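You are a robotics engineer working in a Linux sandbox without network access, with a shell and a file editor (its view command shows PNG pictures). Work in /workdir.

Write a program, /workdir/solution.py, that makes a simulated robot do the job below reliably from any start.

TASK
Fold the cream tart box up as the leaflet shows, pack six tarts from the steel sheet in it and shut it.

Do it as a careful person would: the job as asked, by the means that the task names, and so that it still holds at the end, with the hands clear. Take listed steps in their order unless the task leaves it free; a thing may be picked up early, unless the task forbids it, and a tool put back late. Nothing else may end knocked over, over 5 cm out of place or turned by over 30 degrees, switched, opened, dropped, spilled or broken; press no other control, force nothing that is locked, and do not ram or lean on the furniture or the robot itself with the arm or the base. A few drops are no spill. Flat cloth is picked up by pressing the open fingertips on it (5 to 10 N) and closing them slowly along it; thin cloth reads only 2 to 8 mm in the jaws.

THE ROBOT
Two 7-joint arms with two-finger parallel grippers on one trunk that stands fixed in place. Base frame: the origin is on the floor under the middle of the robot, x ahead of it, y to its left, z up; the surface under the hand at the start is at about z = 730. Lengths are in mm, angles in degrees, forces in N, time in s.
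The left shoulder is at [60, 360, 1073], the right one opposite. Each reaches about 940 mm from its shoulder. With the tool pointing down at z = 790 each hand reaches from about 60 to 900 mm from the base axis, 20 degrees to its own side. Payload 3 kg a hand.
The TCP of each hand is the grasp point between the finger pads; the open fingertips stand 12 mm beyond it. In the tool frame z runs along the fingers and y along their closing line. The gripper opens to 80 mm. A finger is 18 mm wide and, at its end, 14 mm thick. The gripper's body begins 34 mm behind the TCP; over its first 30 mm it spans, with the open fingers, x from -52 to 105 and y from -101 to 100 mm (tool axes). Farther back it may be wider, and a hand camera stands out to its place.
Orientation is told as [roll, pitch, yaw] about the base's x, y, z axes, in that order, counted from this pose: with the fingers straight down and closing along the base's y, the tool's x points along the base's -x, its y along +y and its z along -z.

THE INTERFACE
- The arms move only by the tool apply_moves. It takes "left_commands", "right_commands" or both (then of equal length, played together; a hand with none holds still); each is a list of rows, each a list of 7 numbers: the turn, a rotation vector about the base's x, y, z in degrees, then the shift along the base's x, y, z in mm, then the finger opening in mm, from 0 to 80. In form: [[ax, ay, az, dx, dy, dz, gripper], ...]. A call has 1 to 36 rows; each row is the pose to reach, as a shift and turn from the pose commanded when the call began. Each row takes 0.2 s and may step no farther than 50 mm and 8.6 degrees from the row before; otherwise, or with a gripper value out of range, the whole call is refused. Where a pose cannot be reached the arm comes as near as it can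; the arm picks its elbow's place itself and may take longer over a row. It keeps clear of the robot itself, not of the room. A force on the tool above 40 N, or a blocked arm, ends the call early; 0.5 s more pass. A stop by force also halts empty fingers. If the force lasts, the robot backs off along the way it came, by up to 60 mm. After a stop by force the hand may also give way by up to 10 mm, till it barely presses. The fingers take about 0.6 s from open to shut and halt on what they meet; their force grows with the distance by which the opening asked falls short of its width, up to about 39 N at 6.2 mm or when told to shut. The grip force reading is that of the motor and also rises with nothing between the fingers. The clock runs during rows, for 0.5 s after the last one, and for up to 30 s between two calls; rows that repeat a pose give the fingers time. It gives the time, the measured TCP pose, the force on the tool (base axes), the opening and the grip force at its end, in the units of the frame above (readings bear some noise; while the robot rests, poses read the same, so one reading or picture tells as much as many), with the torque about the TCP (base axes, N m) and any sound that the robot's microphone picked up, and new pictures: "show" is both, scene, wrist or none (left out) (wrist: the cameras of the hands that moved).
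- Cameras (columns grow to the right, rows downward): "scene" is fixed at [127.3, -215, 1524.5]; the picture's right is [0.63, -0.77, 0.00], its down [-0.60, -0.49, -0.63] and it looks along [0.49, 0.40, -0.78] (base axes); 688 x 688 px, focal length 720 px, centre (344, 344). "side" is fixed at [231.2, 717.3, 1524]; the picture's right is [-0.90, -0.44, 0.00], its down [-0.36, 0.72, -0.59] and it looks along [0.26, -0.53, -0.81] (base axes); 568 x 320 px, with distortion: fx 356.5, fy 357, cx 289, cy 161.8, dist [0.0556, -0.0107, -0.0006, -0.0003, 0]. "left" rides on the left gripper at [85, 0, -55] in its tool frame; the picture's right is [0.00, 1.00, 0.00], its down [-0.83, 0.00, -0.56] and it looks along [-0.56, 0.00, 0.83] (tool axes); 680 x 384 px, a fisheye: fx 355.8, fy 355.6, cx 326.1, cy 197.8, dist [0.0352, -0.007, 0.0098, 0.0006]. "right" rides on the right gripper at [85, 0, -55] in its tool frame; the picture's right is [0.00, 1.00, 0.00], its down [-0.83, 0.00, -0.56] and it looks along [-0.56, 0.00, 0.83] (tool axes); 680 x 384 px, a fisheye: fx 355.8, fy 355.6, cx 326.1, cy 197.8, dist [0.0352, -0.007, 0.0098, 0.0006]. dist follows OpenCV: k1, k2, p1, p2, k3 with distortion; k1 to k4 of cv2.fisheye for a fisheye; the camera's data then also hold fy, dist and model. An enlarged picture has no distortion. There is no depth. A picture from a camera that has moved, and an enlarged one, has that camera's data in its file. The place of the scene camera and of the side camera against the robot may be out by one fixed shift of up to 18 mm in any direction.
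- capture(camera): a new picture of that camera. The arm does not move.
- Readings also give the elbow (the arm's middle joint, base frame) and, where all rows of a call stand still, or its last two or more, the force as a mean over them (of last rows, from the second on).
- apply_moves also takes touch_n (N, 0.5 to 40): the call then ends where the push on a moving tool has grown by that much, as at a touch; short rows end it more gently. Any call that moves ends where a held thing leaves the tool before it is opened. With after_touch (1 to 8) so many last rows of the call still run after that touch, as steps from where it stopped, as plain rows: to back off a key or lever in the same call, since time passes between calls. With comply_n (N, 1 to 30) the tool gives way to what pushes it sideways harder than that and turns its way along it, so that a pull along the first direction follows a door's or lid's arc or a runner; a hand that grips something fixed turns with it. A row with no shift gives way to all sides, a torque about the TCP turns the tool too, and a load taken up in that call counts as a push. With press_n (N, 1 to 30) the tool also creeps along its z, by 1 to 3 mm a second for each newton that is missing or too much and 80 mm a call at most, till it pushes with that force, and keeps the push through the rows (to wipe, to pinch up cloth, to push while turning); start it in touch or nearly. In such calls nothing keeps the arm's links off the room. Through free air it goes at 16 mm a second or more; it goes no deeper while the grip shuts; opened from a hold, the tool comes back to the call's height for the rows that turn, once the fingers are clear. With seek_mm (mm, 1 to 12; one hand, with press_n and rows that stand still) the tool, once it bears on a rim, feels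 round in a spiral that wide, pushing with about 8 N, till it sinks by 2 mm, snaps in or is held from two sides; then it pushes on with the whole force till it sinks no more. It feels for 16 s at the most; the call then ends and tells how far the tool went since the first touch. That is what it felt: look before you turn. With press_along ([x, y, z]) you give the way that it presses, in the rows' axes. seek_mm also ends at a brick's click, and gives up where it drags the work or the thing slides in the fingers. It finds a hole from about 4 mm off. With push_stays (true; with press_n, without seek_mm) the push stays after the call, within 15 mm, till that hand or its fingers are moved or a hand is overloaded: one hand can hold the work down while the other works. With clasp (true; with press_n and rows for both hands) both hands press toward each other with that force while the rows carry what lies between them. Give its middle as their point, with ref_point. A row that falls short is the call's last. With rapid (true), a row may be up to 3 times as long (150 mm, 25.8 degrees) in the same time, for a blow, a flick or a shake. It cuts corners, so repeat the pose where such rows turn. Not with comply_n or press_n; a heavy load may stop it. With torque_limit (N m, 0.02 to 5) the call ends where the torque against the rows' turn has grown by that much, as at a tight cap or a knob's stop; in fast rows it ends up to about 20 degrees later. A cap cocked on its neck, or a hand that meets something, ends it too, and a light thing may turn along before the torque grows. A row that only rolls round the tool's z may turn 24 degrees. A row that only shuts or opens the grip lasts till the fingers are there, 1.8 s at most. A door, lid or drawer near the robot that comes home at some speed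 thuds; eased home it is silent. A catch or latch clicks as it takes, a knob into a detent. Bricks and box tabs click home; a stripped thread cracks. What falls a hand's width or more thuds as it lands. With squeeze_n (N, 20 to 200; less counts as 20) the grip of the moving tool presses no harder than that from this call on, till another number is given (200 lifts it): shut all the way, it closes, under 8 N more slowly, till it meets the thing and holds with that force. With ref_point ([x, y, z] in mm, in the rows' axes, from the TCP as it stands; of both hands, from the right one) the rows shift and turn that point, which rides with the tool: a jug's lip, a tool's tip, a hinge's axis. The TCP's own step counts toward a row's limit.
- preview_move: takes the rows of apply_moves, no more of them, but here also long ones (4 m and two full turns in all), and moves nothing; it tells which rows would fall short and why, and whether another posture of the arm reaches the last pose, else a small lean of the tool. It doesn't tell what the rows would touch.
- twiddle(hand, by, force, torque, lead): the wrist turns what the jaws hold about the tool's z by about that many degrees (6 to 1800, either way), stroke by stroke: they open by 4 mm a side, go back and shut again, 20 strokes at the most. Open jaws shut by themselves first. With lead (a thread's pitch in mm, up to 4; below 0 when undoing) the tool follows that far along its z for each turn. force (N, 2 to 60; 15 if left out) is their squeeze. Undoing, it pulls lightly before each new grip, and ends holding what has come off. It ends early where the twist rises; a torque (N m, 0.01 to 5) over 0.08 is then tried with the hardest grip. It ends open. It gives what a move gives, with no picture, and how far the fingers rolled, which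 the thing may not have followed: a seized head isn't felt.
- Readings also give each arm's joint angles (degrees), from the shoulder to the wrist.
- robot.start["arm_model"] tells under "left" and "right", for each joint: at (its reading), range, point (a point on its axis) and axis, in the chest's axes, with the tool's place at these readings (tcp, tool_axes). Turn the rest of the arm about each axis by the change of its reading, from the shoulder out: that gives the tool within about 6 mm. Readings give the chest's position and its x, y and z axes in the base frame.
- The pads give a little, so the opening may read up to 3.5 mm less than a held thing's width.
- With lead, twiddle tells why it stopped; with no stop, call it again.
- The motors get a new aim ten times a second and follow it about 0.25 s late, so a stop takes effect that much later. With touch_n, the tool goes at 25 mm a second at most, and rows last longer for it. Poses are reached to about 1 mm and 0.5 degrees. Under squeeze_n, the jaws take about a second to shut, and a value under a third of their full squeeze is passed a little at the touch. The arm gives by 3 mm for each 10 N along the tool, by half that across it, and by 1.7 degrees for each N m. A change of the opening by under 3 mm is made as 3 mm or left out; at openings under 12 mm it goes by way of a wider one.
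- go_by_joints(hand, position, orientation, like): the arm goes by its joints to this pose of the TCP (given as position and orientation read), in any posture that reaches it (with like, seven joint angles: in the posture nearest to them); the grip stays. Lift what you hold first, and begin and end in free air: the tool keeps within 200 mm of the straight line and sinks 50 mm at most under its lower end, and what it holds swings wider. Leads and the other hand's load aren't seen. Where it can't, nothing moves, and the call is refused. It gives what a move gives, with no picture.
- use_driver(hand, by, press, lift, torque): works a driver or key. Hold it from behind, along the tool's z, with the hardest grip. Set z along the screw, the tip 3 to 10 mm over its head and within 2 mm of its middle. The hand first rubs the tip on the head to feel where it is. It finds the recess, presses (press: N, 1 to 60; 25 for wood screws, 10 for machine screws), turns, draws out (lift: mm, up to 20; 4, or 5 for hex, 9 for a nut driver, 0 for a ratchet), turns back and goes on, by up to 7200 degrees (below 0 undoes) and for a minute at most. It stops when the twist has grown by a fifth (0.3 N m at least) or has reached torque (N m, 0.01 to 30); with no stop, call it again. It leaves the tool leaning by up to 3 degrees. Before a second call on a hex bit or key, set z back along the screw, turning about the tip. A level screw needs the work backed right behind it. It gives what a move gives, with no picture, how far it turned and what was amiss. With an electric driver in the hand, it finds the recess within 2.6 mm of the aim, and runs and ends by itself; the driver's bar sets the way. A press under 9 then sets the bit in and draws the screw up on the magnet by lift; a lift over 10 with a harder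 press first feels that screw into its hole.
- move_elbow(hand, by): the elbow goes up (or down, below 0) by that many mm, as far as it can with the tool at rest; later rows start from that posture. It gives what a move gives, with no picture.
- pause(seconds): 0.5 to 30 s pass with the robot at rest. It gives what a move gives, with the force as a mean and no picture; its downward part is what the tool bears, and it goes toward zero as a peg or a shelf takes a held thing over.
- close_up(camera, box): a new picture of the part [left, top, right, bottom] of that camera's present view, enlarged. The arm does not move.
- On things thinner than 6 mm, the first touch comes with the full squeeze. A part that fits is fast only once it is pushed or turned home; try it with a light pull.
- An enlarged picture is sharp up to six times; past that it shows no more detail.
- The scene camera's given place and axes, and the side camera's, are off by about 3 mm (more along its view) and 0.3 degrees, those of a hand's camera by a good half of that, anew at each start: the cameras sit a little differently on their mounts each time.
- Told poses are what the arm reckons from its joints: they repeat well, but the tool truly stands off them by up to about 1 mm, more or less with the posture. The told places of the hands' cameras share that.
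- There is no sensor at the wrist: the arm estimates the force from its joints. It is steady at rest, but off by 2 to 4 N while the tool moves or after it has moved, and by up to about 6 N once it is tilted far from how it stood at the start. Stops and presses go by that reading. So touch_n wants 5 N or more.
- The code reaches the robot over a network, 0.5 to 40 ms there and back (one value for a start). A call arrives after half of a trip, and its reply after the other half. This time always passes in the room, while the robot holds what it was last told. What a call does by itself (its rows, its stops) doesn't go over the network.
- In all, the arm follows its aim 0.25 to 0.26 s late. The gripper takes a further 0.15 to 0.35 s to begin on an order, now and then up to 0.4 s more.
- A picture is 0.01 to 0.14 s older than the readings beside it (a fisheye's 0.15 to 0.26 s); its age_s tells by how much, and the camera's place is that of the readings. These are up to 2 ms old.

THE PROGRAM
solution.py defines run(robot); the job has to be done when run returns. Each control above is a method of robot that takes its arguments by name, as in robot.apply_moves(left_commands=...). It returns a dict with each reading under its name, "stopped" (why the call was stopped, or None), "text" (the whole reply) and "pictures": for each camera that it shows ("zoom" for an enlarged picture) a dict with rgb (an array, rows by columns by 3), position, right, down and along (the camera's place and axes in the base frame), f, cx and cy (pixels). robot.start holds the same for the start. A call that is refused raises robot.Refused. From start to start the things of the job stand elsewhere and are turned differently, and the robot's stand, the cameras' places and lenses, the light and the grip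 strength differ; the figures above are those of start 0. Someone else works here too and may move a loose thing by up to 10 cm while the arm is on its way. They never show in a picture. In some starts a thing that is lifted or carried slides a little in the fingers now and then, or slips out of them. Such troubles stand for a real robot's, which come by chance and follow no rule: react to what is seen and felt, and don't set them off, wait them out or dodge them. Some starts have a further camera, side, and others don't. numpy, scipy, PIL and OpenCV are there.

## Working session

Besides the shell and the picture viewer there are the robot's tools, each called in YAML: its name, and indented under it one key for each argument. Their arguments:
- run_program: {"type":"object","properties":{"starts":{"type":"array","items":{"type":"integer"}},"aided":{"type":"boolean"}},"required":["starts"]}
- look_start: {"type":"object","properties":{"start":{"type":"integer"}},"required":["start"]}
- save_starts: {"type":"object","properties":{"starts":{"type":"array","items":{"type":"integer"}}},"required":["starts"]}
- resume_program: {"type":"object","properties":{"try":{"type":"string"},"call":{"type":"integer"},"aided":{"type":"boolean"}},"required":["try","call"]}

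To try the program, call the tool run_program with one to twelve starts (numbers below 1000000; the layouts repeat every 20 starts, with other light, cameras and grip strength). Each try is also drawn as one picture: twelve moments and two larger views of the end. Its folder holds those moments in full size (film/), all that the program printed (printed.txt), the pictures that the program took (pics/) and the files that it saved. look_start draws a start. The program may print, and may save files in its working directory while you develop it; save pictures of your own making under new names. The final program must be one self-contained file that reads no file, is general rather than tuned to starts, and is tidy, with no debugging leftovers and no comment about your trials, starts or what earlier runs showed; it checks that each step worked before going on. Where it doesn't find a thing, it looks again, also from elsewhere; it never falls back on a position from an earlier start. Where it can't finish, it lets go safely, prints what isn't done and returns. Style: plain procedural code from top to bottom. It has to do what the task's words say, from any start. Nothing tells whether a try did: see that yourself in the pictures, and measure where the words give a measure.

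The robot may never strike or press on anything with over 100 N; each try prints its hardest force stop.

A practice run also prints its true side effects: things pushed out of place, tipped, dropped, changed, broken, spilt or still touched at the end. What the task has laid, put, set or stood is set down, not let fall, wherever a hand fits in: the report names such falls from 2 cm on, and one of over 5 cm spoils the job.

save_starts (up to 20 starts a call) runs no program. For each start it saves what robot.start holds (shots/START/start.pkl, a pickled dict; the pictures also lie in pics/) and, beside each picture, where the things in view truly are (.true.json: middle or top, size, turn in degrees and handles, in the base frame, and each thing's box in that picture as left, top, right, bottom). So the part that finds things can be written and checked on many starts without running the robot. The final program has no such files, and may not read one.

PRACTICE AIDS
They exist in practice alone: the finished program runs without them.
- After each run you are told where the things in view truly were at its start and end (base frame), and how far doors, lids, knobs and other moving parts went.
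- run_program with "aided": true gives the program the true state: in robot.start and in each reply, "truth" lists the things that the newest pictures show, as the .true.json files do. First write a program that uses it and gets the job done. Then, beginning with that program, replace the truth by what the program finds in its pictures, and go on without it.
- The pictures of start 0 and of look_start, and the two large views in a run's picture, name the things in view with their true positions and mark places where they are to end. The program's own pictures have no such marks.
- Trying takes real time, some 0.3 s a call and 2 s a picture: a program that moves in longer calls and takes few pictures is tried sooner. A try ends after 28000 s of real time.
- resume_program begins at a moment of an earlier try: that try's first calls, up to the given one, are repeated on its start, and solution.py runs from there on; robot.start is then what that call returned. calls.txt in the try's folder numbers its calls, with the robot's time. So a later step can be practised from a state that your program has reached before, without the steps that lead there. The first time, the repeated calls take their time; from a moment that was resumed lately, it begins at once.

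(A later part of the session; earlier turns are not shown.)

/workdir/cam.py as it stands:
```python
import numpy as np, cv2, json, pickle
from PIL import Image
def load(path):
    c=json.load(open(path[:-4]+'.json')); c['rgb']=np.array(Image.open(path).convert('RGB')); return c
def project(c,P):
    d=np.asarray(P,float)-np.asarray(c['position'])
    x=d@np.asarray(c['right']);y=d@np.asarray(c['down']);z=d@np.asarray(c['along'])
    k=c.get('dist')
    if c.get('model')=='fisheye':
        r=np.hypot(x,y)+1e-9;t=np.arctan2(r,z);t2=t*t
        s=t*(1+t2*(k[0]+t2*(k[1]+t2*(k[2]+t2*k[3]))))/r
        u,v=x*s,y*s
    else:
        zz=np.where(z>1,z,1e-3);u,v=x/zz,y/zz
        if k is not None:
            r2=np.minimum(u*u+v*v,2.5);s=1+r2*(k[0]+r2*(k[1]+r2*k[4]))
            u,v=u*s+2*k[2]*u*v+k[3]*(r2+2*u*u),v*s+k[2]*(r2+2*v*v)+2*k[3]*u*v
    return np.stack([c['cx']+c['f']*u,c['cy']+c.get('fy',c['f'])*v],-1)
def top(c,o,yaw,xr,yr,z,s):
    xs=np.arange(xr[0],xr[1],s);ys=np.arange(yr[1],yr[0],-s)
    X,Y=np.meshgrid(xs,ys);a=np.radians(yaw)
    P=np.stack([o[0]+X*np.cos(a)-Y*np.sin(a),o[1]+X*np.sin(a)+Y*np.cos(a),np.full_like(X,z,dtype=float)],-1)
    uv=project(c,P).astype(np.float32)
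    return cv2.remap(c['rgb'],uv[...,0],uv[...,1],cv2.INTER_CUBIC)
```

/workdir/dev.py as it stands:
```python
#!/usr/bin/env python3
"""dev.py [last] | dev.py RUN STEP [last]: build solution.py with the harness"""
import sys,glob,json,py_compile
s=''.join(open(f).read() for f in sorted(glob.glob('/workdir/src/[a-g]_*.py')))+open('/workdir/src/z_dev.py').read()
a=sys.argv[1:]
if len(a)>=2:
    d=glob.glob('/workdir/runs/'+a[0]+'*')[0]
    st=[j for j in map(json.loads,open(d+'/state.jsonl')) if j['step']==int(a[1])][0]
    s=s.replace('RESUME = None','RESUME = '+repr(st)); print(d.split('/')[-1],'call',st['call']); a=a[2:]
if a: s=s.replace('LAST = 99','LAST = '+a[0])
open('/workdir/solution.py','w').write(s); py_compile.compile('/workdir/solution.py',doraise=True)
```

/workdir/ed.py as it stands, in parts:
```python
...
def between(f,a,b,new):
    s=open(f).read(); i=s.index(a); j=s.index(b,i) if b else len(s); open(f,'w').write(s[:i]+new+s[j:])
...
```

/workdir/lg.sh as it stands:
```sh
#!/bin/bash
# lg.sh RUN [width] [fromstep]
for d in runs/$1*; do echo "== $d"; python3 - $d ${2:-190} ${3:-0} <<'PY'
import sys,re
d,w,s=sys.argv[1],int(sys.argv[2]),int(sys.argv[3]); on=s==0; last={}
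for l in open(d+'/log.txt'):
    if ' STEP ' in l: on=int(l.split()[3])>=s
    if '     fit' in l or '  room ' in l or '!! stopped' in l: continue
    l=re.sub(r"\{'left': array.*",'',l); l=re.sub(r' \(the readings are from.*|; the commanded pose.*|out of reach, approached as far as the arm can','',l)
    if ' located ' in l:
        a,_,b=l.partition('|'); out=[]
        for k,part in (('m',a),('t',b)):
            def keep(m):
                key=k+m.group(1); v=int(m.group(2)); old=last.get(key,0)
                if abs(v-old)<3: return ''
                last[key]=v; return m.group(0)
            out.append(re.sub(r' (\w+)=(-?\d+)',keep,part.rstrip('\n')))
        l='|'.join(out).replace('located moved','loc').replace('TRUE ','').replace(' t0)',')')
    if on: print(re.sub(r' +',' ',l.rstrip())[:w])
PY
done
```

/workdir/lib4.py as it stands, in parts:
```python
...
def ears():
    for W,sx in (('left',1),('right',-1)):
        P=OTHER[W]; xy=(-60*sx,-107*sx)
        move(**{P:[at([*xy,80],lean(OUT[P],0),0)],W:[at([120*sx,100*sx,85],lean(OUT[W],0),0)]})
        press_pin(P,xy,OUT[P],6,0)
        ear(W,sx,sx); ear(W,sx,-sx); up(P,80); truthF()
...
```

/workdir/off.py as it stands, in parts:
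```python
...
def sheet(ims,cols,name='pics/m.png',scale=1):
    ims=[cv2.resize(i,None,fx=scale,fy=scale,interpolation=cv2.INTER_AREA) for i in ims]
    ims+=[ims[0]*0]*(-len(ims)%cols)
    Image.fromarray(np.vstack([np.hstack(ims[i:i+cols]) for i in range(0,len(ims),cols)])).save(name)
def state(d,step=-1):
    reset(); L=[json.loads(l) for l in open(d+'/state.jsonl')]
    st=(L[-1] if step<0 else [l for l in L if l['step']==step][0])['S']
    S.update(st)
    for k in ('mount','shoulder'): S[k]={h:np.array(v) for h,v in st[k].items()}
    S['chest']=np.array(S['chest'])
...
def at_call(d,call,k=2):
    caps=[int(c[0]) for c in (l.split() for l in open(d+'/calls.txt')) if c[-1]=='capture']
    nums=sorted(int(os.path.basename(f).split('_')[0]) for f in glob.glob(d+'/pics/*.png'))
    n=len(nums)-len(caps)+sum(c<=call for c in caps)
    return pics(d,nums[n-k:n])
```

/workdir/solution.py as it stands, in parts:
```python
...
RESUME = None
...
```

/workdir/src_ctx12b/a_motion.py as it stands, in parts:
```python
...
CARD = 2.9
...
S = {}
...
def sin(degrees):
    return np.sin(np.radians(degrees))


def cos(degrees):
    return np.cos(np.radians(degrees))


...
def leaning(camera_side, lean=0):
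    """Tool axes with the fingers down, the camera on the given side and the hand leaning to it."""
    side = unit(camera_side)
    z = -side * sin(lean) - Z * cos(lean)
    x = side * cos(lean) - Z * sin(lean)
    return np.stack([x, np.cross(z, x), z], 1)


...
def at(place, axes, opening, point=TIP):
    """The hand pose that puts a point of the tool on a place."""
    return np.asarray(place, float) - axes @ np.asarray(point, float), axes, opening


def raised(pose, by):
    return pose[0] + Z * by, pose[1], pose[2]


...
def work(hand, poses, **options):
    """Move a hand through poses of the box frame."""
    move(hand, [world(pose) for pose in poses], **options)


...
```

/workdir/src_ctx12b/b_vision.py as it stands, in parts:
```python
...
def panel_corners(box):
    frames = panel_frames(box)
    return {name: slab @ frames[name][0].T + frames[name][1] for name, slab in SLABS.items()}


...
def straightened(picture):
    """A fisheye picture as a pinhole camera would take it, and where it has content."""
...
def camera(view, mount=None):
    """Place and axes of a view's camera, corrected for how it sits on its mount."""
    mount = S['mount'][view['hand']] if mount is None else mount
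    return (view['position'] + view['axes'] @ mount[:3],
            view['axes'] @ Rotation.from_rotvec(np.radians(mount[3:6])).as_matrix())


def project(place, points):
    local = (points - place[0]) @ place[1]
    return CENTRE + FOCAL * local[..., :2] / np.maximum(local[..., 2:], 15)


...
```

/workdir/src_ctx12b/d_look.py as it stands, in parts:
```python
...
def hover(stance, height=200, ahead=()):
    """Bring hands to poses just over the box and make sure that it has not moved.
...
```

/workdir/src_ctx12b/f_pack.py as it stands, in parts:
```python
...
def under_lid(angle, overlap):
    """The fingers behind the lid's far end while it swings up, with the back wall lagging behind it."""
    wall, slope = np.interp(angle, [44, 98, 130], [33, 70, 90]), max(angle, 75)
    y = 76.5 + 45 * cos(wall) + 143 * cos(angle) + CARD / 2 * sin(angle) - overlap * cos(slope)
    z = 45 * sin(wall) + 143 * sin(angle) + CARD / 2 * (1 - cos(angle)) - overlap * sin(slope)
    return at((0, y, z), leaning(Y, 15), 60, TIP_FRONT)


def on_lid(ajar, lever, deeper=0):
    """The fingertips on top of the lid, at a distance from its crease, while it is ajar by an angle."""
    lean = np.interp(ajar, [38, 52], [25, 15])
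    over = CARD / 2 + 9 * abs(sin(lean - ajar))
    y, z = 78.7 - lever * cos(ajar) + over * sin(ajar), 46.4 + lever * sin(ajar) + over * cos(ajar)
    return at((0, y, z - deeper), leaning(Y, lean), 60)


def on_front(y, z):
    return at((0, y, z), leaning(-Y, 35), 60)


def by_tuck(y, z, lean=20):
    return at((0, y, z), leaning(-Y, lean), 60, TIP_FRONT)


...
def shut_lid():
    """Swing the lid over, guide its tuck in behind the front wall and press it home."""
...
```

```bash
cd /workdir && python3 -c "
from off import *
ims=[]
for d,calls in (('runs/100_start49',(529,549)),('runs/100_start50',(527,544))):
    state(d,13)
    for c in calls:
        for v in at_call(d,c): ims.append(v['pic']['rgb'])
sheet(ims,2)
"
```

```text
(no output)
```

View /workdir/pics/m.png

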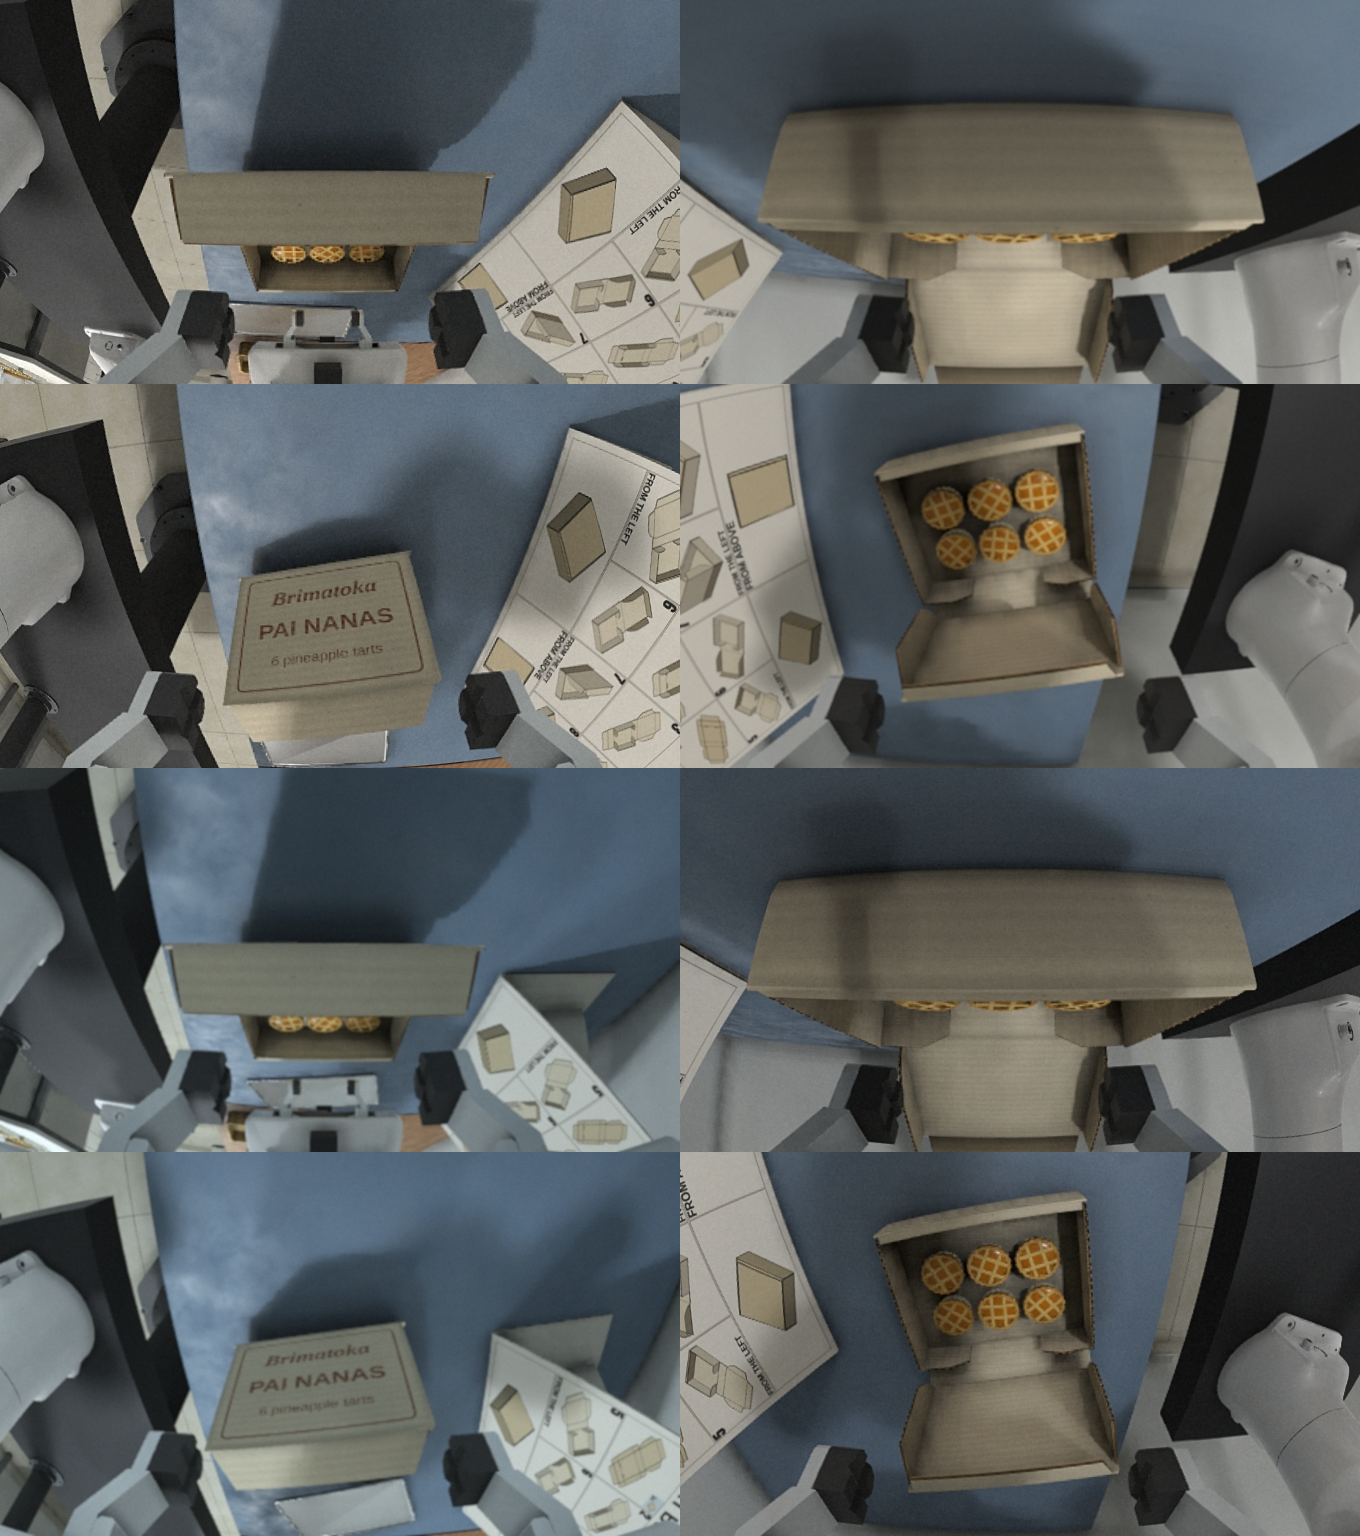

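```bash
cd /workdir && python3 -c "
from off import *
ims=[]
d='runs/100_start49'
state(d,13)
V=at_call(d,549)
for hyp in ({'back wall':52,'lid':52},{'back wall':90,'lid':52}):
    b={**S['box'],'x':448.2,'y':236.1,'yaw':10.8,**hyp}
    for v in V:
        im=straightened(v['pic'])[0].astype(np.uint8).copy()
        for n,c in panel_corners(b).items():
            p=project(camera(v),c[:len(c)//2]).round().astype(np.int32); cv2.polylines(im,[p],True,(255,0,0),1)
        ims.append(im[60:460,180:760])
sheet(ims,2)
"; grep -n "" runs/100_start49/log.txt | sed -n '/STEP 13/,$p' | head -12 | cut -c1-330
```

```text
223: 526   972 STEP 13 do_lid 
224: 526   972   room 46 19
225: 529   977      fit (445.9 240.6 10.6)  n 437 spread 0.17 contra 0.00
226: 529   977      fit hover 0.6
227: 549  1025      fit (448.2 236.1 10.8)  n 381 spread 0.30 contra 0.00
228: 549  1025      fit (448.2 236.1 10.8)  n 383 spread 0.30 contra 0.00
229: 549  1025   located moved 4.6 (448.2 236.1 10.8) rs=89 ls=89 rbe=82 lbe=82 rfe=82 lfe=82 fw=89 wt=84 iw=95 lw=94 rw=90 tuck=53 bw=52 lid=52 | TRUE (449 235 11 t0) bw=90 lbe=90 ls=89 lid=52 fw=89 rbe=90 lw=92 tuck=53 rfe=90 rs=90 wt=86 iw=94 rw=91 lfe=90
230: 549  1025   room 46 19
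231: 552  1029      fit (447.8 236.9 10.9)  n 399 spread 0.21 contra 0.02
232: 552  1029      fit hover 0.9
233: 557  1040    !! stopped in row 6 (left hand): the force on the tool passed its limit at 40 N (the readings are from after the stop); the commanded pose is now the mea []
234: 557  1041 PRINT Trouble: stopped in row 6 (left hand): the force on the tool passed its limit at 40 N (the readings are from after the stop); the commanded pose is now the measured one
```

View /workdir/pics/m.png

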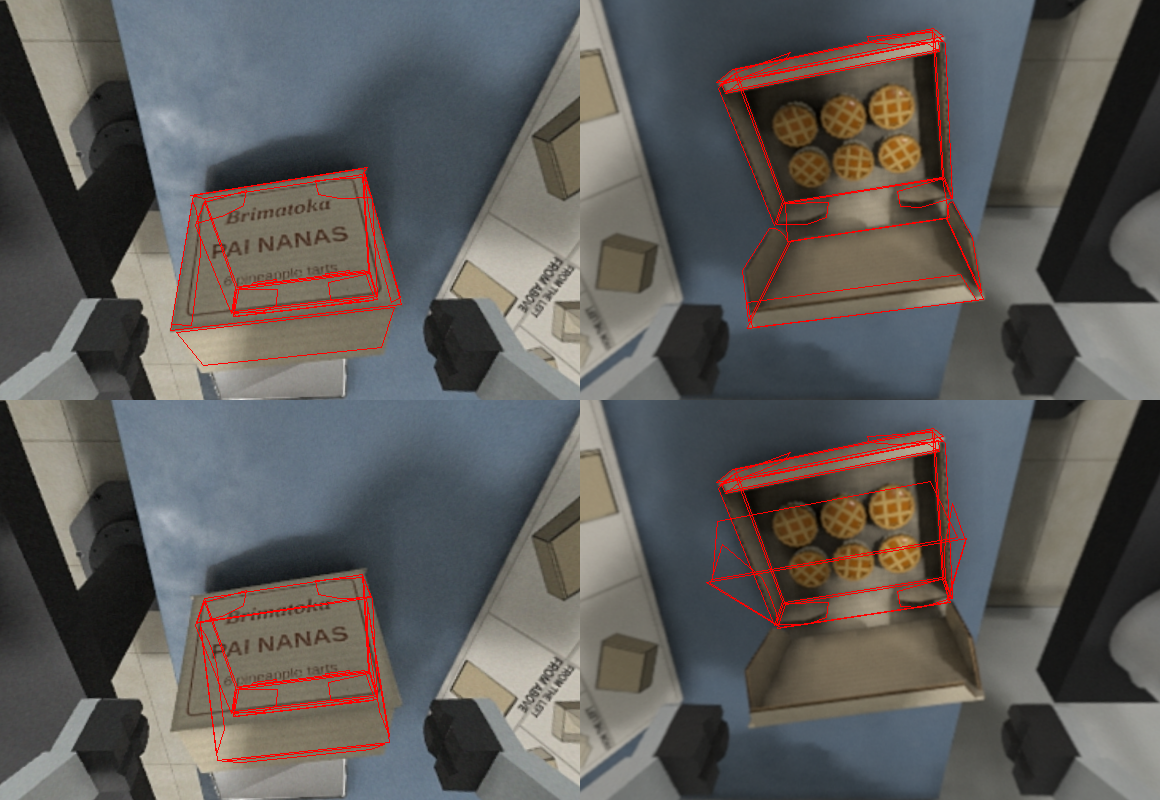

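```bash
cd /workdir && cp -r src src_ctx13a && python3 - <<'EOF'
from ed import *
between(F,'def on_lid(','def on_front(','''def on_lid(ajar, lever, deeper=0, wall=90, lean=25):
    """The fingertips on top of the lid, at a distance from its crease, while it is ajar by an angle."""
    over = CARD / 2 + 9 * abs(sin(lean - ajar))
    y = 78.7 + 45 * cos(wall) - lever * cos(ajar) + over * sin(ajar)
    z = 1.4 + 45 * sin(wall) + lever * sin(ajar) + over * cos(ajar)
    return at((0, y, z - deeper), leaning(Y, lean), 60)


def lid_way():
    """Poses that swing the lid over the box.

    A lid whose crease is bent already is pushed near that crease, so that its wings do not come down on the ears.
    """
    wall, fold = S['box'].get('back wall', 0), S['box'].get('lid', 0)
    if fold > 35:
        wall, fold = min(wall, 55), min(fold, 55)
        way = [on_lid(180 - a - fold, 14, 0, a, np.interp(a, [55, 90], [40, 25])) for a in np.linspace(wall, 90, 10)]
        return [(way[0][0] + 30 * Y, *way[0][1:])] + way + [on_lid(38, lever) for lever in range(20, 51, 6)]
    return ([under_lid(angle, np.interp(angle, [70, 100], [14, 20])) for angle in np.r_[28:101:4, 105:126:5]]
            + [on_lid(a, np.interp(a, [38, 52], [50, 112]), lean=np.interp(a, [38, 52], [25, 15])) for a in range(52, 37, -1)])


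''')
between(F,'def shut_lid(','    angles = range(21','''def shut_lid():
    """Swing the lid over, guide its tuck in behind the front wall and press it home."""
    way = lid_way()
    hover({'left': raised(way[0], 130), 'right': on_front(-78, 75)}, 220)
    work('right', [on_front(-78, 56)], mm=10)
    work('right', [on_front(-78, 43)], mm=1.5)
    work('left', way[:1], mm=25)
    work('left', way[1:], mm=15)
    work('right', [on_front(-90, 54), by_tuck(-105, 72, 25), by_tuck(-105, 100)], mm=8)
    work('left', [on_lid(ajar, 50) for ajar in range(36, 21, -2)])
    work('right', [by_tuck(-55 - 27 * cos(angle), 100 - 27 * sin(angle)) for angle in range(0, 91, 6)], mm=8)
''')
EOF
cat src/t_x.py devx.sh; sed -n '/^def shut_lid/,$p' src/f_pack.py
```

```text
_mb = move_both
def move_both(ways, **k):
    _mb(ways, **k)
    if any(x.name == 'shut_lid' for x in traceback.extract_stack()):
        S['robot'].capture(camera='scene'); S['robot'].capture(camera='right')
        t = D['T']['cream tart box']
        log(' tr', ''.join(h[0] for h in ways), *[(to_box(measured(h)[0] + measured(h)[1] @ TIP)[1:].round().tolist(), box_force(h)[1:].round().tolist()) for h in HANDS], t['centre'][:2], ' '.join('%s=%.0f' % (short(n), D['T'][n]['now']) for n in ('back wall', 'lid', 'tuck', 'left wing', 'right wing') if n in D['T']))
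#!/bin/bash
./dev.py $1 $2; cat ${3:-src/t_x.py} >> solution.py; python3 -m py_compile solution.py
def shut_lid():
    """Swing the lid over, guide its tuck in behind the front wall and press it home."""
    way = lid_way()
    hover({'left': raised(way[0], 130), 'right': on_front(-78, 75)}, 220)
    work('right', [on_front(-78, 56)], mm=10)
    work('right', [on_front(-78, 43)], mm=1.5)
    work('left', way[:1], mm=25)
    work('left', way[1:], mm=15)
    work('right', [on_front(-90, 54), by_tuck(-105, 72, 25), by_tuck(-105, 100)], mm=8)
    work('left', [on_lid(ajar, 50) for ajar in range(36, 21, -2)])
    work('right', [by_tuck(-55 - 27 * cos(angle), 100 - 27 * sin(angle)) for angle in range(0, 91, 6)], mm=8)
    angles = range(21, 11, -1)
    move_both({'left': [world(on_lid(ajar, 50, 1)) for ajar in angles],
               'right': [world(by_tuck(np.interp(ajar, [12, 21], [-58, -55]), np.interp(ajar, [12, 21], [59, 72]))) for ajar in angles]})
    work('right', [by_tuck(-80, 62)], mm=4)
    work('right', [at((0, -170, 110), leaning(-Y), 60)], mm=20)
    work('left', [on_lid(ajar, 50, 3) for ajar in (10, 8, 6, 4, 2, 0)] + [on_lid(0, 50, 4)])
    pause(10)
    work('left', [on_lid(0, 50, -10)], mm=2)
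    work('left', [on_lid(0, 50, -100)], mm=20)
```

```bash
cd /workdir && ./devx.sh 100_start49 13
```

```text
100_start49 call 526
```

resume_program:
  try: "100_start49"
  call: 526
  aided: true

```text
start 49: the program ran to its end; ended at 1027 s after 50 calls; force stops 0; side effects: none; picture: runs/102_start49/film.png
truly, at the start (base frame, mm): cream tart box middle [487.0, 224.0, 731.0], turned 27.0 degrees; tart middle [436.0, -110.0, 744.0], turned -34.0 degrees; cream tart box inside top [486.0, 225.0, 733.0], turned 27.0 degrees; tart middle [363.0, -117.0, 744.0], turned 16.0 degrees; tart middle [508.0, -103.0, 744.0], turned -84.0 degrees; tart middle [356.0, -43.0, 744.0], turned 41.0 degrees; tart middle [429.0, -36.0, 744.0], turned -9.0 degrees; tart middle [501.0, -29.0, 744.0], turned -59.0 degrees; basket middle [505.0, -325.0, 748.0], turned -90.0 degrees; cream tart box back wall middle [442.0, 312.0, 731.0], turned to -0.0 degrees (shut 90.0, open 0.0); cream tart box right back ear middle [544.0, 363.0, 731.0], turned to 0.0 degrees (shut 90.0, open 0.0); cream tart box right side middle [589.0, 275.0, 731.0], turned to 0.0 degrees (shut 90.0, open 0.0); cream tart box lid middle [400.0, 396.0, 731.0], turned to 0.0 degrees (shut 90.0, open 0.0); cream tart box front wall middle [532.0, 135.0, 731.0], turned to -0.0 degrees (shut 90.0, open 0.0); leaflet middle [766.0, 275.0, 863.0], turned -95.0 degrees; cream tart box left back ear middle [341.0, 260.0, 731.0], turned to 0.0 degrees (shut 90.0, open 0.0)
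truly, at the end (base frame, mm): cream tart box middle [448.0, 238.0, 731.0], turned 10.0 degrees; tart middle [396.0, 258.0, 743.0], turned -56.0 degrees; cream tart box inside top [448.0, 240.0, 733.0], turned 10.0 degrees; tart middle [443.0, 267.0, 743.0], turned -6.0 degrees; tart middle [489.0, 274.0, 743.0], turned 46.0 degrees; tart middle [406.0, 209.0, 743.0], turned -81.0 degrees; tart middle [452.0, 218.0, 743.0], turned -32.0 degrees; tart middle [499.0, 227.0, 743.0], turned 19.0 degrees; cream tart box wall top middle [461.0, 166.0, 777.0], turned to 85.5 degrees (shut 90.0, open 0.0); cream tart box lid middle [447.0, 245.0, 774.0], turned to 94.8 degrees (shut 90.0, open 0.0); cream tart box inner wall middle [461.0, 170.0, 755.0], turned to 93.5 degrees (shut 90.0, open 0.0); cream tart box front wall middle [462.0, 163.0, 754.0], turned to 89.4 degrees (shut 90.0, open 0.0); cream tart box lid flap middle [460.0, 174.0, 753.0], turned to 84.8 degrees (shut 90.0, open 0.0); cream tart box left front ear middle [399.0, 155.0, 754.0], turned to 89.6 degrees (shut 90.0, open 0.0); cream tart box left lid wing middle [362.0, 227.0, 757.0], turned to 91.1 degrees (shut 90.0, open 0.0); cream tart box right front ear middle [523.0, 178.0, 754.0], turned to 89.6 degrees (shut 90.0, open 0.0)
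truly, parts that move: cream tart box back wall turns from 90 (shut) to 0 (open) degrees: -0 at the start, -0.4 to 90.6 on the way, 87.3 at the end; cream tart box right back ear turns from 90 (shut) to 0 (open) degrees: 0 at the start, -18.8 to 139 on the way, 89.4 at the end; cream tart box right side turns from 90 (shut) to 0 (open) degrees: 0 at the start, 0 to 142.7 on the way, 89.6 at the end; cream tart box lid turns from 90 (shut) to 0 (open) degrees: 0 at the start, 0 to 94.8 on the way, 94.8 at the end; cream tart box front wall turns from 90 (shut) to 0 (open) degrees: -0 at the start, -0 to 90.7 on the way, 89.4 at the end; cream tart box left back ear turns from 90 (shut) to 0 (open) degrees: 0 at the start, -21.6 to 145.2 on the way, 89.4 at the end; cream tart box right lid wing turns from 90 (shut) to 0 (open) degrees: 0 at the start, 0 to 153.9 on the way, 91.8 at the end; cream tart box lid flap turns from 90 (shut) to 0 (open) degrees: 0 at the start, 0 to 113.5 on the way, 84.8 at the end
The box is folded, packed and shut.
```

```bash
cd /workdir && ./lg.sh 102 200
```

```text
== runs/102_start49
 526 972 STEP 13 do_lid
 529 977 tr lr ([246.0, 206.0], [0.0, 0.0]) ([-79.0, 74.0], [-2.0, -0.0]) [447.0, 238.0] lid=3 tuck=65 lw=92 rw=91
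 534 978 tr r ([246.0, 206.0], [1.0, 0.0]) ([-77.0, 57.0], [-2.0, 1.0]) [447.0, 238.0] lid=3 tuck=65 lw=92 rw=91
 537 980 tr r ([246.0, 206.0], [0.0, 0.0]) ([-77.0, 48.0], [-4.0, 10.0]) [447.0, 238.0] lid=3 tuck=65 lw=92 rw=91
 540 982 tr l ([247.0, 75.0], [2.0, 2.0]) ([-77.0, 48.0], [-4.0, 11.0]) [447.0, 238.0] lid=3 tuck=69 lw=92 rw=91
 544 991 tr l ([42.0, 81.0], [0.0, 3.0]) ([-78.0, 48.0], [-4.0, 9.0]) [447.0, 238.0] bw=91 lid=48 tuck=65 lw=92 rw=91
 547 994 tr r ([42.0, 80.0], [1.0, 2.0]) ([-114.0, 97.0], [0.0, -2.0]) [447.0, 238.0] bw=91 lid=47 tuck=65 lw=92 rw=91
 550 996 tr l ([33.0, 67.0], [1.0, 4.0]) ([-113.0, 97.0], [-1.0, -2.0]) [448.0, 238.0] bw=90 lid=63 tuck=65 lw=92 rw=91
 553 1000 tr r ([34.0, 68.0], [4.0, 2.0]) ([-63.0, 70.0], [-6.0, -0.0]) [448.0, 239.0] bw=88 lid=67 tuck=113 lw=92 rw=91
 556 1003 tr lr ([32.0, 61.0], [3.0, 6.0]) ([-67.0, 56.0], [-6.0, -2.0]) [448.0, 239.0] bw=88 lid=78 tuck=114 lw=92 rw=91
 559 1005 tr r ([31.0, 60.0], [2.0, 3.0]) ([-88.0, 59.0], [-0.0, -0.0]) [448.0, 239.0] bw=88 lid=79 tuck=93 lw=92 rw=91
 562 1006 tr r ([31.0, 60.0], [1.0, 4.0]) ([-170.0, 111.0], [0.0, 0.0]) [448.0, 238.0] bw=88 lid=79 tuck=93 lw=92 rw=91
 565 1008 tr l ([29.0, 50.0], [1.0, 8.0]) ([-170.0, 111.0], [0.0, 0.0]) [448.0, 238.0] bw=88 lid=94 tuck=93 lw=92 rw=91
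 569 1021 tr l ([29.0, 62.0], [-0.0, 0.0]) ([-170.0, 111.0], [0.0, 0.0]) [448.0, 238.0] bw=87 lid=95 tuck=93 lw=92 rw=91
 572 1022 tr l ([30.0, 152.0], [0.0, 1.0]) ([-170.0, 110.0], [-0.0, -0.0]) [448.0, 238.0] bw=87 lid=95 tuck=85 lw=92 rw=91
 576 1027 loc 0.4 (446.8 240.4 10.6) rs=89 ls=89 rbe=82 lbe=82 rfe=82 lfe=82 fw=89 wt=84 iw=95 lw=92 rw=89 tuck=67 bw=88 lid=88 | (448 238 10) tuck=85 lid=95 rw=91 lw=92 wt=86 rfe=90 fw=89 iw=94 lfe=9
 576 1027 PRINT The box is folded, packed and shut.
```

```bash
cd /workdir && ./devx.sh 100_start49 13 && cat >> solution.py <<'EOF'
RESUME['call'] = 549
RESUME['S']['box'].update({'x': 448.2, 'y': 236.1, 'yaw': 10.8, 'back wall': 52, 'lid': 52, 'tuck': 53})
EOF
```

```text
100_start49 call 526
```

resume_program:
  try: "100_start49"
  call: 549
  aided: true

```text
start 49: the program ran to its end; ended at 1075 s after 49 calls; force stops 0; side effects: none; picture: runs/103_start49/film.png
truly, at the start (base frame, mm): cream tart box middle [487.0, 224.0, 731.0], turned 27.0 degrees; tart middle [436.0, -110.0, 744.0], turned -34.0 degrees; cream tart box inside top [486.0, 225.0, 733.0], turned 27.0 degrees; tart middle [363.0, -117.0, 744.0], turned 16.0 degrees; tart middle [508.0, -103.0, 744.0], turned -84.0 degrees; tart middle [356.0, -43.0, 744.0], turned 41.0 degrees; tart middle [429.0, -36.0, 744.0], turned -9.0 degrees; tart middle [501.0, -29.0, 744.0], turned -59.0 degrees; basket middle [505.0, -325.0, 748.0], turned -90.0 degrees; cream tart box back wall middle [442.0, 312.0, 731.0], turned to -0.0 degrees (shut 90.0, open 0.0); cream tart box right back ear middle [544.0, 363.0, 731.0], turned to 0.0 degrees (shut 90.0, open 0.0); cream tart box right side middle [589.0, 275.0, 731.0], turned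 to 0.0 degrees (shut 90.0, open 0.0); cream tart box lid middle [400.0, 396.0, 731.0], turned to 0.0 degrees (shut 90.0, open 0.0); cream tart box front wall middle [532.0, 135.0, 731.0], turned to -0.0 degrees (shut 90.0, open 0.0); leaflet middle [766.0, 275.0, 863.0], turned -95.0 degrees; cream tart box left back ear middle [341.0, 260.0, 731.0], turned to 0.0 degrees (shut 90.0, open 0.0)
truly, at the end (base frame, mm): cream tart box middle [449.0, 237.0, 731.0], turned 11.0 degrees; tart middle [397.0, 256.0, 743.0], turned -56.0 degrees; cream tart box inside top [449.0, 239.0, 733.0], turned 11.0 degrees; tart middle [444.0, 266.0, 743.0], turned -6.0 degrees; tart middle [489.0, 273.0, 743.0], turned 46.0 degrees; tart middle [407.0, 207.0, 743.0], turned -81.0 degrees; tart middle [453.0, 217.0, 743.0], turned -32.0 degrees; tart middle [500.0, 225.0, 743.0], turned 19.0 degrees; cream tart box wall top middle [462.0, 165.0, 777.0], turned to 85.5 degrees (shut 90.0, open 0.0); cream tart box front wall middle [463.0, 161.0, 754.0], turned to 89.4 degrees (shut 90.0, open 0.0); cream tart box inner wall middle [462.0, 168.0, 755.0], turned to 93.5 degrees (shut 90.0, open 0.0); cream tart box lid flap middle [461.0, 173.0, 752.0], turned to 84.3 degrees (shut 90.0, open 0.0); cream tart box back wall middle [434.0, 313.0, 754.0], turned to 87.4 degrees (shut 90.0, open 0.0); cream tart box lid middle [448.0, 244.0, 773.0], turned to 95.3 degrees (shut 90.0, open 0.0); cream tart box right back ear middle [500.0, 321.0, 754.0], turned to 89.4 degrees (shut 90.0, open 0.0); cream tart box left back ear middle [370.0, 297.0, 754.0], turned to 89.4 degrees (shut 90.0, open 0.0)
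truly, parts that move: cream tart box back wall turns from 90 (shut) to 0 (open) degrees: -0 at the start, -0 to 90.6 on the way, 87.4 at the end; cream tart box right back ear turns from 90 (shut) to 0 (open) degrees: 0 at the start, 0 to 90.1 on the way, 89.4 at the end; cream tart box right side turns from 90 (shut) to 0 (open) degrees: 0 at the start, 0 to 89.7 on the way, 89.7 at the end; cream tart box lid turns from 90 (shut) to 0 (open) degrees: 0 at the start, 0 to 95.3 on the way, 95.3 at the end; cream tart box front wall turns from 90 (shut) to 0 (open) degrees: -0 at the start, -0 to 89.4 on the way, 89.4 at the end; cream tart box left back ear turns from 90 (shut) to 0 (open) degrees: 0 at the start, 0 to 90.1 on the way, 89.4 at the end; cream tart box lid flap turns from 90 (shut) to 0 (open) degrees: 65.3 at the start, 52.4 to 107.9 on the way, 84.3 at the end; cream tart box left lid wing turns from 90 (shut) to 0 (open) degrees: 91.2 at the start, 90.3 to 91.2 on the way, 90.3 at the end
The box is folded, packed and shut.
```

```bash
cd /workdir && ./lg.sh 103 200
```

```text
== runs/103_start49
 549 1025 STEP 13 do_lid
 552 1029 tr lr ([140.0, 182.0], [0.0, 0.0]) ([-79.0, 75.0], [-2.0, 0.0]) [449.0, 235.0] lid=52 tuck=53 lw=92 rw=91
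 557 1030 tr r ([140.0, 182.0], [0.0, 1.0]) ([-78.0, 56.0], [-2.0, -0.0]) [449.0, 235.0] lid=52 tuck=53 lw=92 rw=91
 560 1033 tr r ([140.0, 182.0], [0.0, 1.0]) ([-78.0, 48.0], [-3.0, 10.0]) [449.0, 235.0] lid=52 tuck=53 lw=92 rw=91
 563 1034 tr l ([140.0, 52.0], [0.0, 0.0]) ([-78.0, 48.0], [-4.0, 11.0]) [449.0, 235.0] bw=52 lid=52 tuck=53 lw=92 rw=91
 566 1038 tr l ([41.0, 81.0], [1.0, 0.0]) ([-78.0, 48.0], [-4.0, 10.0]) [449.0, 235.0] bw=82 lid=61 tuck=53 lw=92 rw=91
 569 1041 tr r ([41.0, 80.0], [1.0, -0.0]) ([-113.0, 96.0], [-1.0, -2.0]) [449.0, 235.0] bw=81 lid=63 tuck=53 lw=92 rw=91
 572 1044 tr l ([33.0, 67.0], [-1.0, 2.0]) ([-113.0, 96.0], [-0.0, -2.0]) [449.0, 235.0] bw=84 lid=73 tuck=53 lw=92 rw=91
 575 1048 tr r ([34.0, 67.0], [1.0, 3.0]) ([-64.0, 70.0], [-4.0, 1.0]) [449.0, 236.0] bw=84 lid=73 tuck=107 lw=92 rw=91
 578 1050 tr lr ([31.0, 61.0], [1.0, 7.0]) ([-66.0, 55.0], [-4.0, -2.0]) [449.0, 237.0] bw=86 lid=81 tuck=108 lw=92 rw=91
 581 1052 tr r ([31.0, 60.0], [0.0, 4.0]) ([-88.0, 59.0], [-1.0, -1.0]) [449.0, 237.0] bw=86 lid=82 tuck=91 lw=92 rw=91
 584 1054 tr r ([31.0, 60.0], [-1.0, 4.0]) ([-170.0, 110.0], [-1.0, 1.0]) [449.0, 237.0] bw=86 lid=82 tuck=91 lw=90 rw=90
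 587 1056 tr l ([29.0, 49.0], [0.0, 6.0]) ([-170.0, 110.0], [-1.0, 2.0]) [449.0, 237.0] bw=87 lid=95 tuck=91 lw=90 rw=90
 591 1068 tr l ([29.0, 62.0], [0.0, 1.0]) ([-170.0, 110.0], [-2.0, 2.0]) [449.0, 237.0] bw=87 lid=95 tuck=91 lw=90 rw=90
 594 1070 tr l ([29.0, 151.0], [-0.0, 0.0]) ([-170.0, 110.0], [-1.0, 2.0]) [449.0, 237.0] bw=87 lid=95 tuck=84 lw=90 rw=90
 598 1075 loc 2.0 (447.8 238.0 10.7) rs=89 ls=89 rbe=82 lbe=82 rfe=82 lfe=82 fw=89 wt=84 iw=95 lw=91 rw=90 tuck=55 bw=88 lid=87 | (449 237 11) tuck=84 lid=95 rw=90 lw=90 wt=86 iw=94 fw=89 rs=90 ls=90 
 598 1075 PRINT The box is folded, packed and shut.
```

```bash
cd /workdir && for s in 56 58; do ./lg.sh 100_start$s 170 7 | head -32; done
```

```text
== runs/100_start56
 150 341 STEP 7 do_front
 162 357 pushed 11 [ -4. -17. 2.]
 165 363 !! ['right hand : row 34 (row 34: the arm would meet the other arm; short by 5.0 mm and 0.0 degrees)']
 166 373 PRINT Trouble: stopped in row 11 (right hand): the force on the tool passed its limit at 47 N
 168 374 !! ['right hand : row 5 (row 5: the arm would meet the other arm; short by 8.0 mm and 0.0 degrees)']
 175 384 loc 28.1 (415.7 223.6 18.1) fw=36 wt=45 iw=21 | (416 225 18) fw=35 wt=47 iw=21 ls=86
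 185 409 PRINT Trouble: stopped in row 5 (right hand): the force on the tool passed its limit at 40 N
 192 421 loc 5.2 (416.0 228.8 18.1) wt=53 | (415 230 18) wt=52
 202 443 PRINT Trouble: stopped in row 3 (right hand): the force on the tool passed its limit at 40 N
 209 455 loc 9.7 (415.2 237.7 17.6) | (415 239 18) wt=55
 219 478 PRINT Trouble: stopped in row 5 (right hand): the force on the tool passed its limit at 47 N
 226 491 loc 4.1 (416.1 241.4 17.4) iw=25 | (415 242 17) wt=59
 236 514 PRINT Trouble: stopped in row 4 (right hand): the force on the tool passed its limit at 46 N
 243 529 loc 2.2 (415.9 243.5 17.4) rs=90 | (416 245 17)
 253 553 PRINT Trouble: stopped in row 3 (right hand): the force on the tool passed its limit at 44 N
 260 568 loc 3.0 (417.0 246.1 17.5) rs=86 | (417 247 17)
 261 570 PRINT Not done: the front wall is not locked
== runs/100_start58
 173 376 STEP 7 do_front
 183 390 pushed 7 [ -2. -15. 6.]
 186 396 !! ['right hand : row 30 (row 30: the arm would meet the other arm; short by 7.0 mm and 0.0 degrees)']
 186 403 PRINT Trouble: a hand fell short of its aim
 195 414 loc 57.0 (405.5 267.0 15.8) rs=89 fw=48 wt=6 iw=4 | (405 266 16) fw=47 wt=10
 195 414 carry to [432. 266. 28.]
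 207 437 loc 2.0 (433.5 265.9 28.3) rs=83 | (433 264 28)
 214 445 !! ['right hand : row 31 (row 31: the arm would meet the other arm; short by 7.0 mm and 0.0 degrees)']
 214 452 PRINT Trouble: a hand fell short of its aim
 224 465 loc 46.0 (414.0 306.4 25.8) | (414 306 26) rs=82
 249 515 loc 14.2 (417.2 292.6 25.9) fw=51 wt=51 iw=51 | (418 291 26) fw=51 wt=35 rs=85 iw=69 ls=87
 258 534 PRINT Trouble: stopped in row 24 (right hand): the force on the tool passed its limit at 42 N
 265 549 loc 5.4 (417.6 297.4 25.6) iw=46 | (418 296 25) wt=43 iw=52
 274 567 PRINT Trouble: stopped in row 25 (right hand): the force on the tool passed its limit at 44 N
 281 578 loc 5.9 (417.3 302.5 25.1) wt=63 iw=31 | (418 300 25) wt=48 iw=44
 290 598 PRINT Trouble: stopped in row 24 (right hand): the force on the tool passed its limit at 42 N
 297 614 loc 2.1 (418.1 303.9 24.9) wt=57 iw=38 | (418 303 25)
 298 616 PRINT Not done: the front wall is not locked
```

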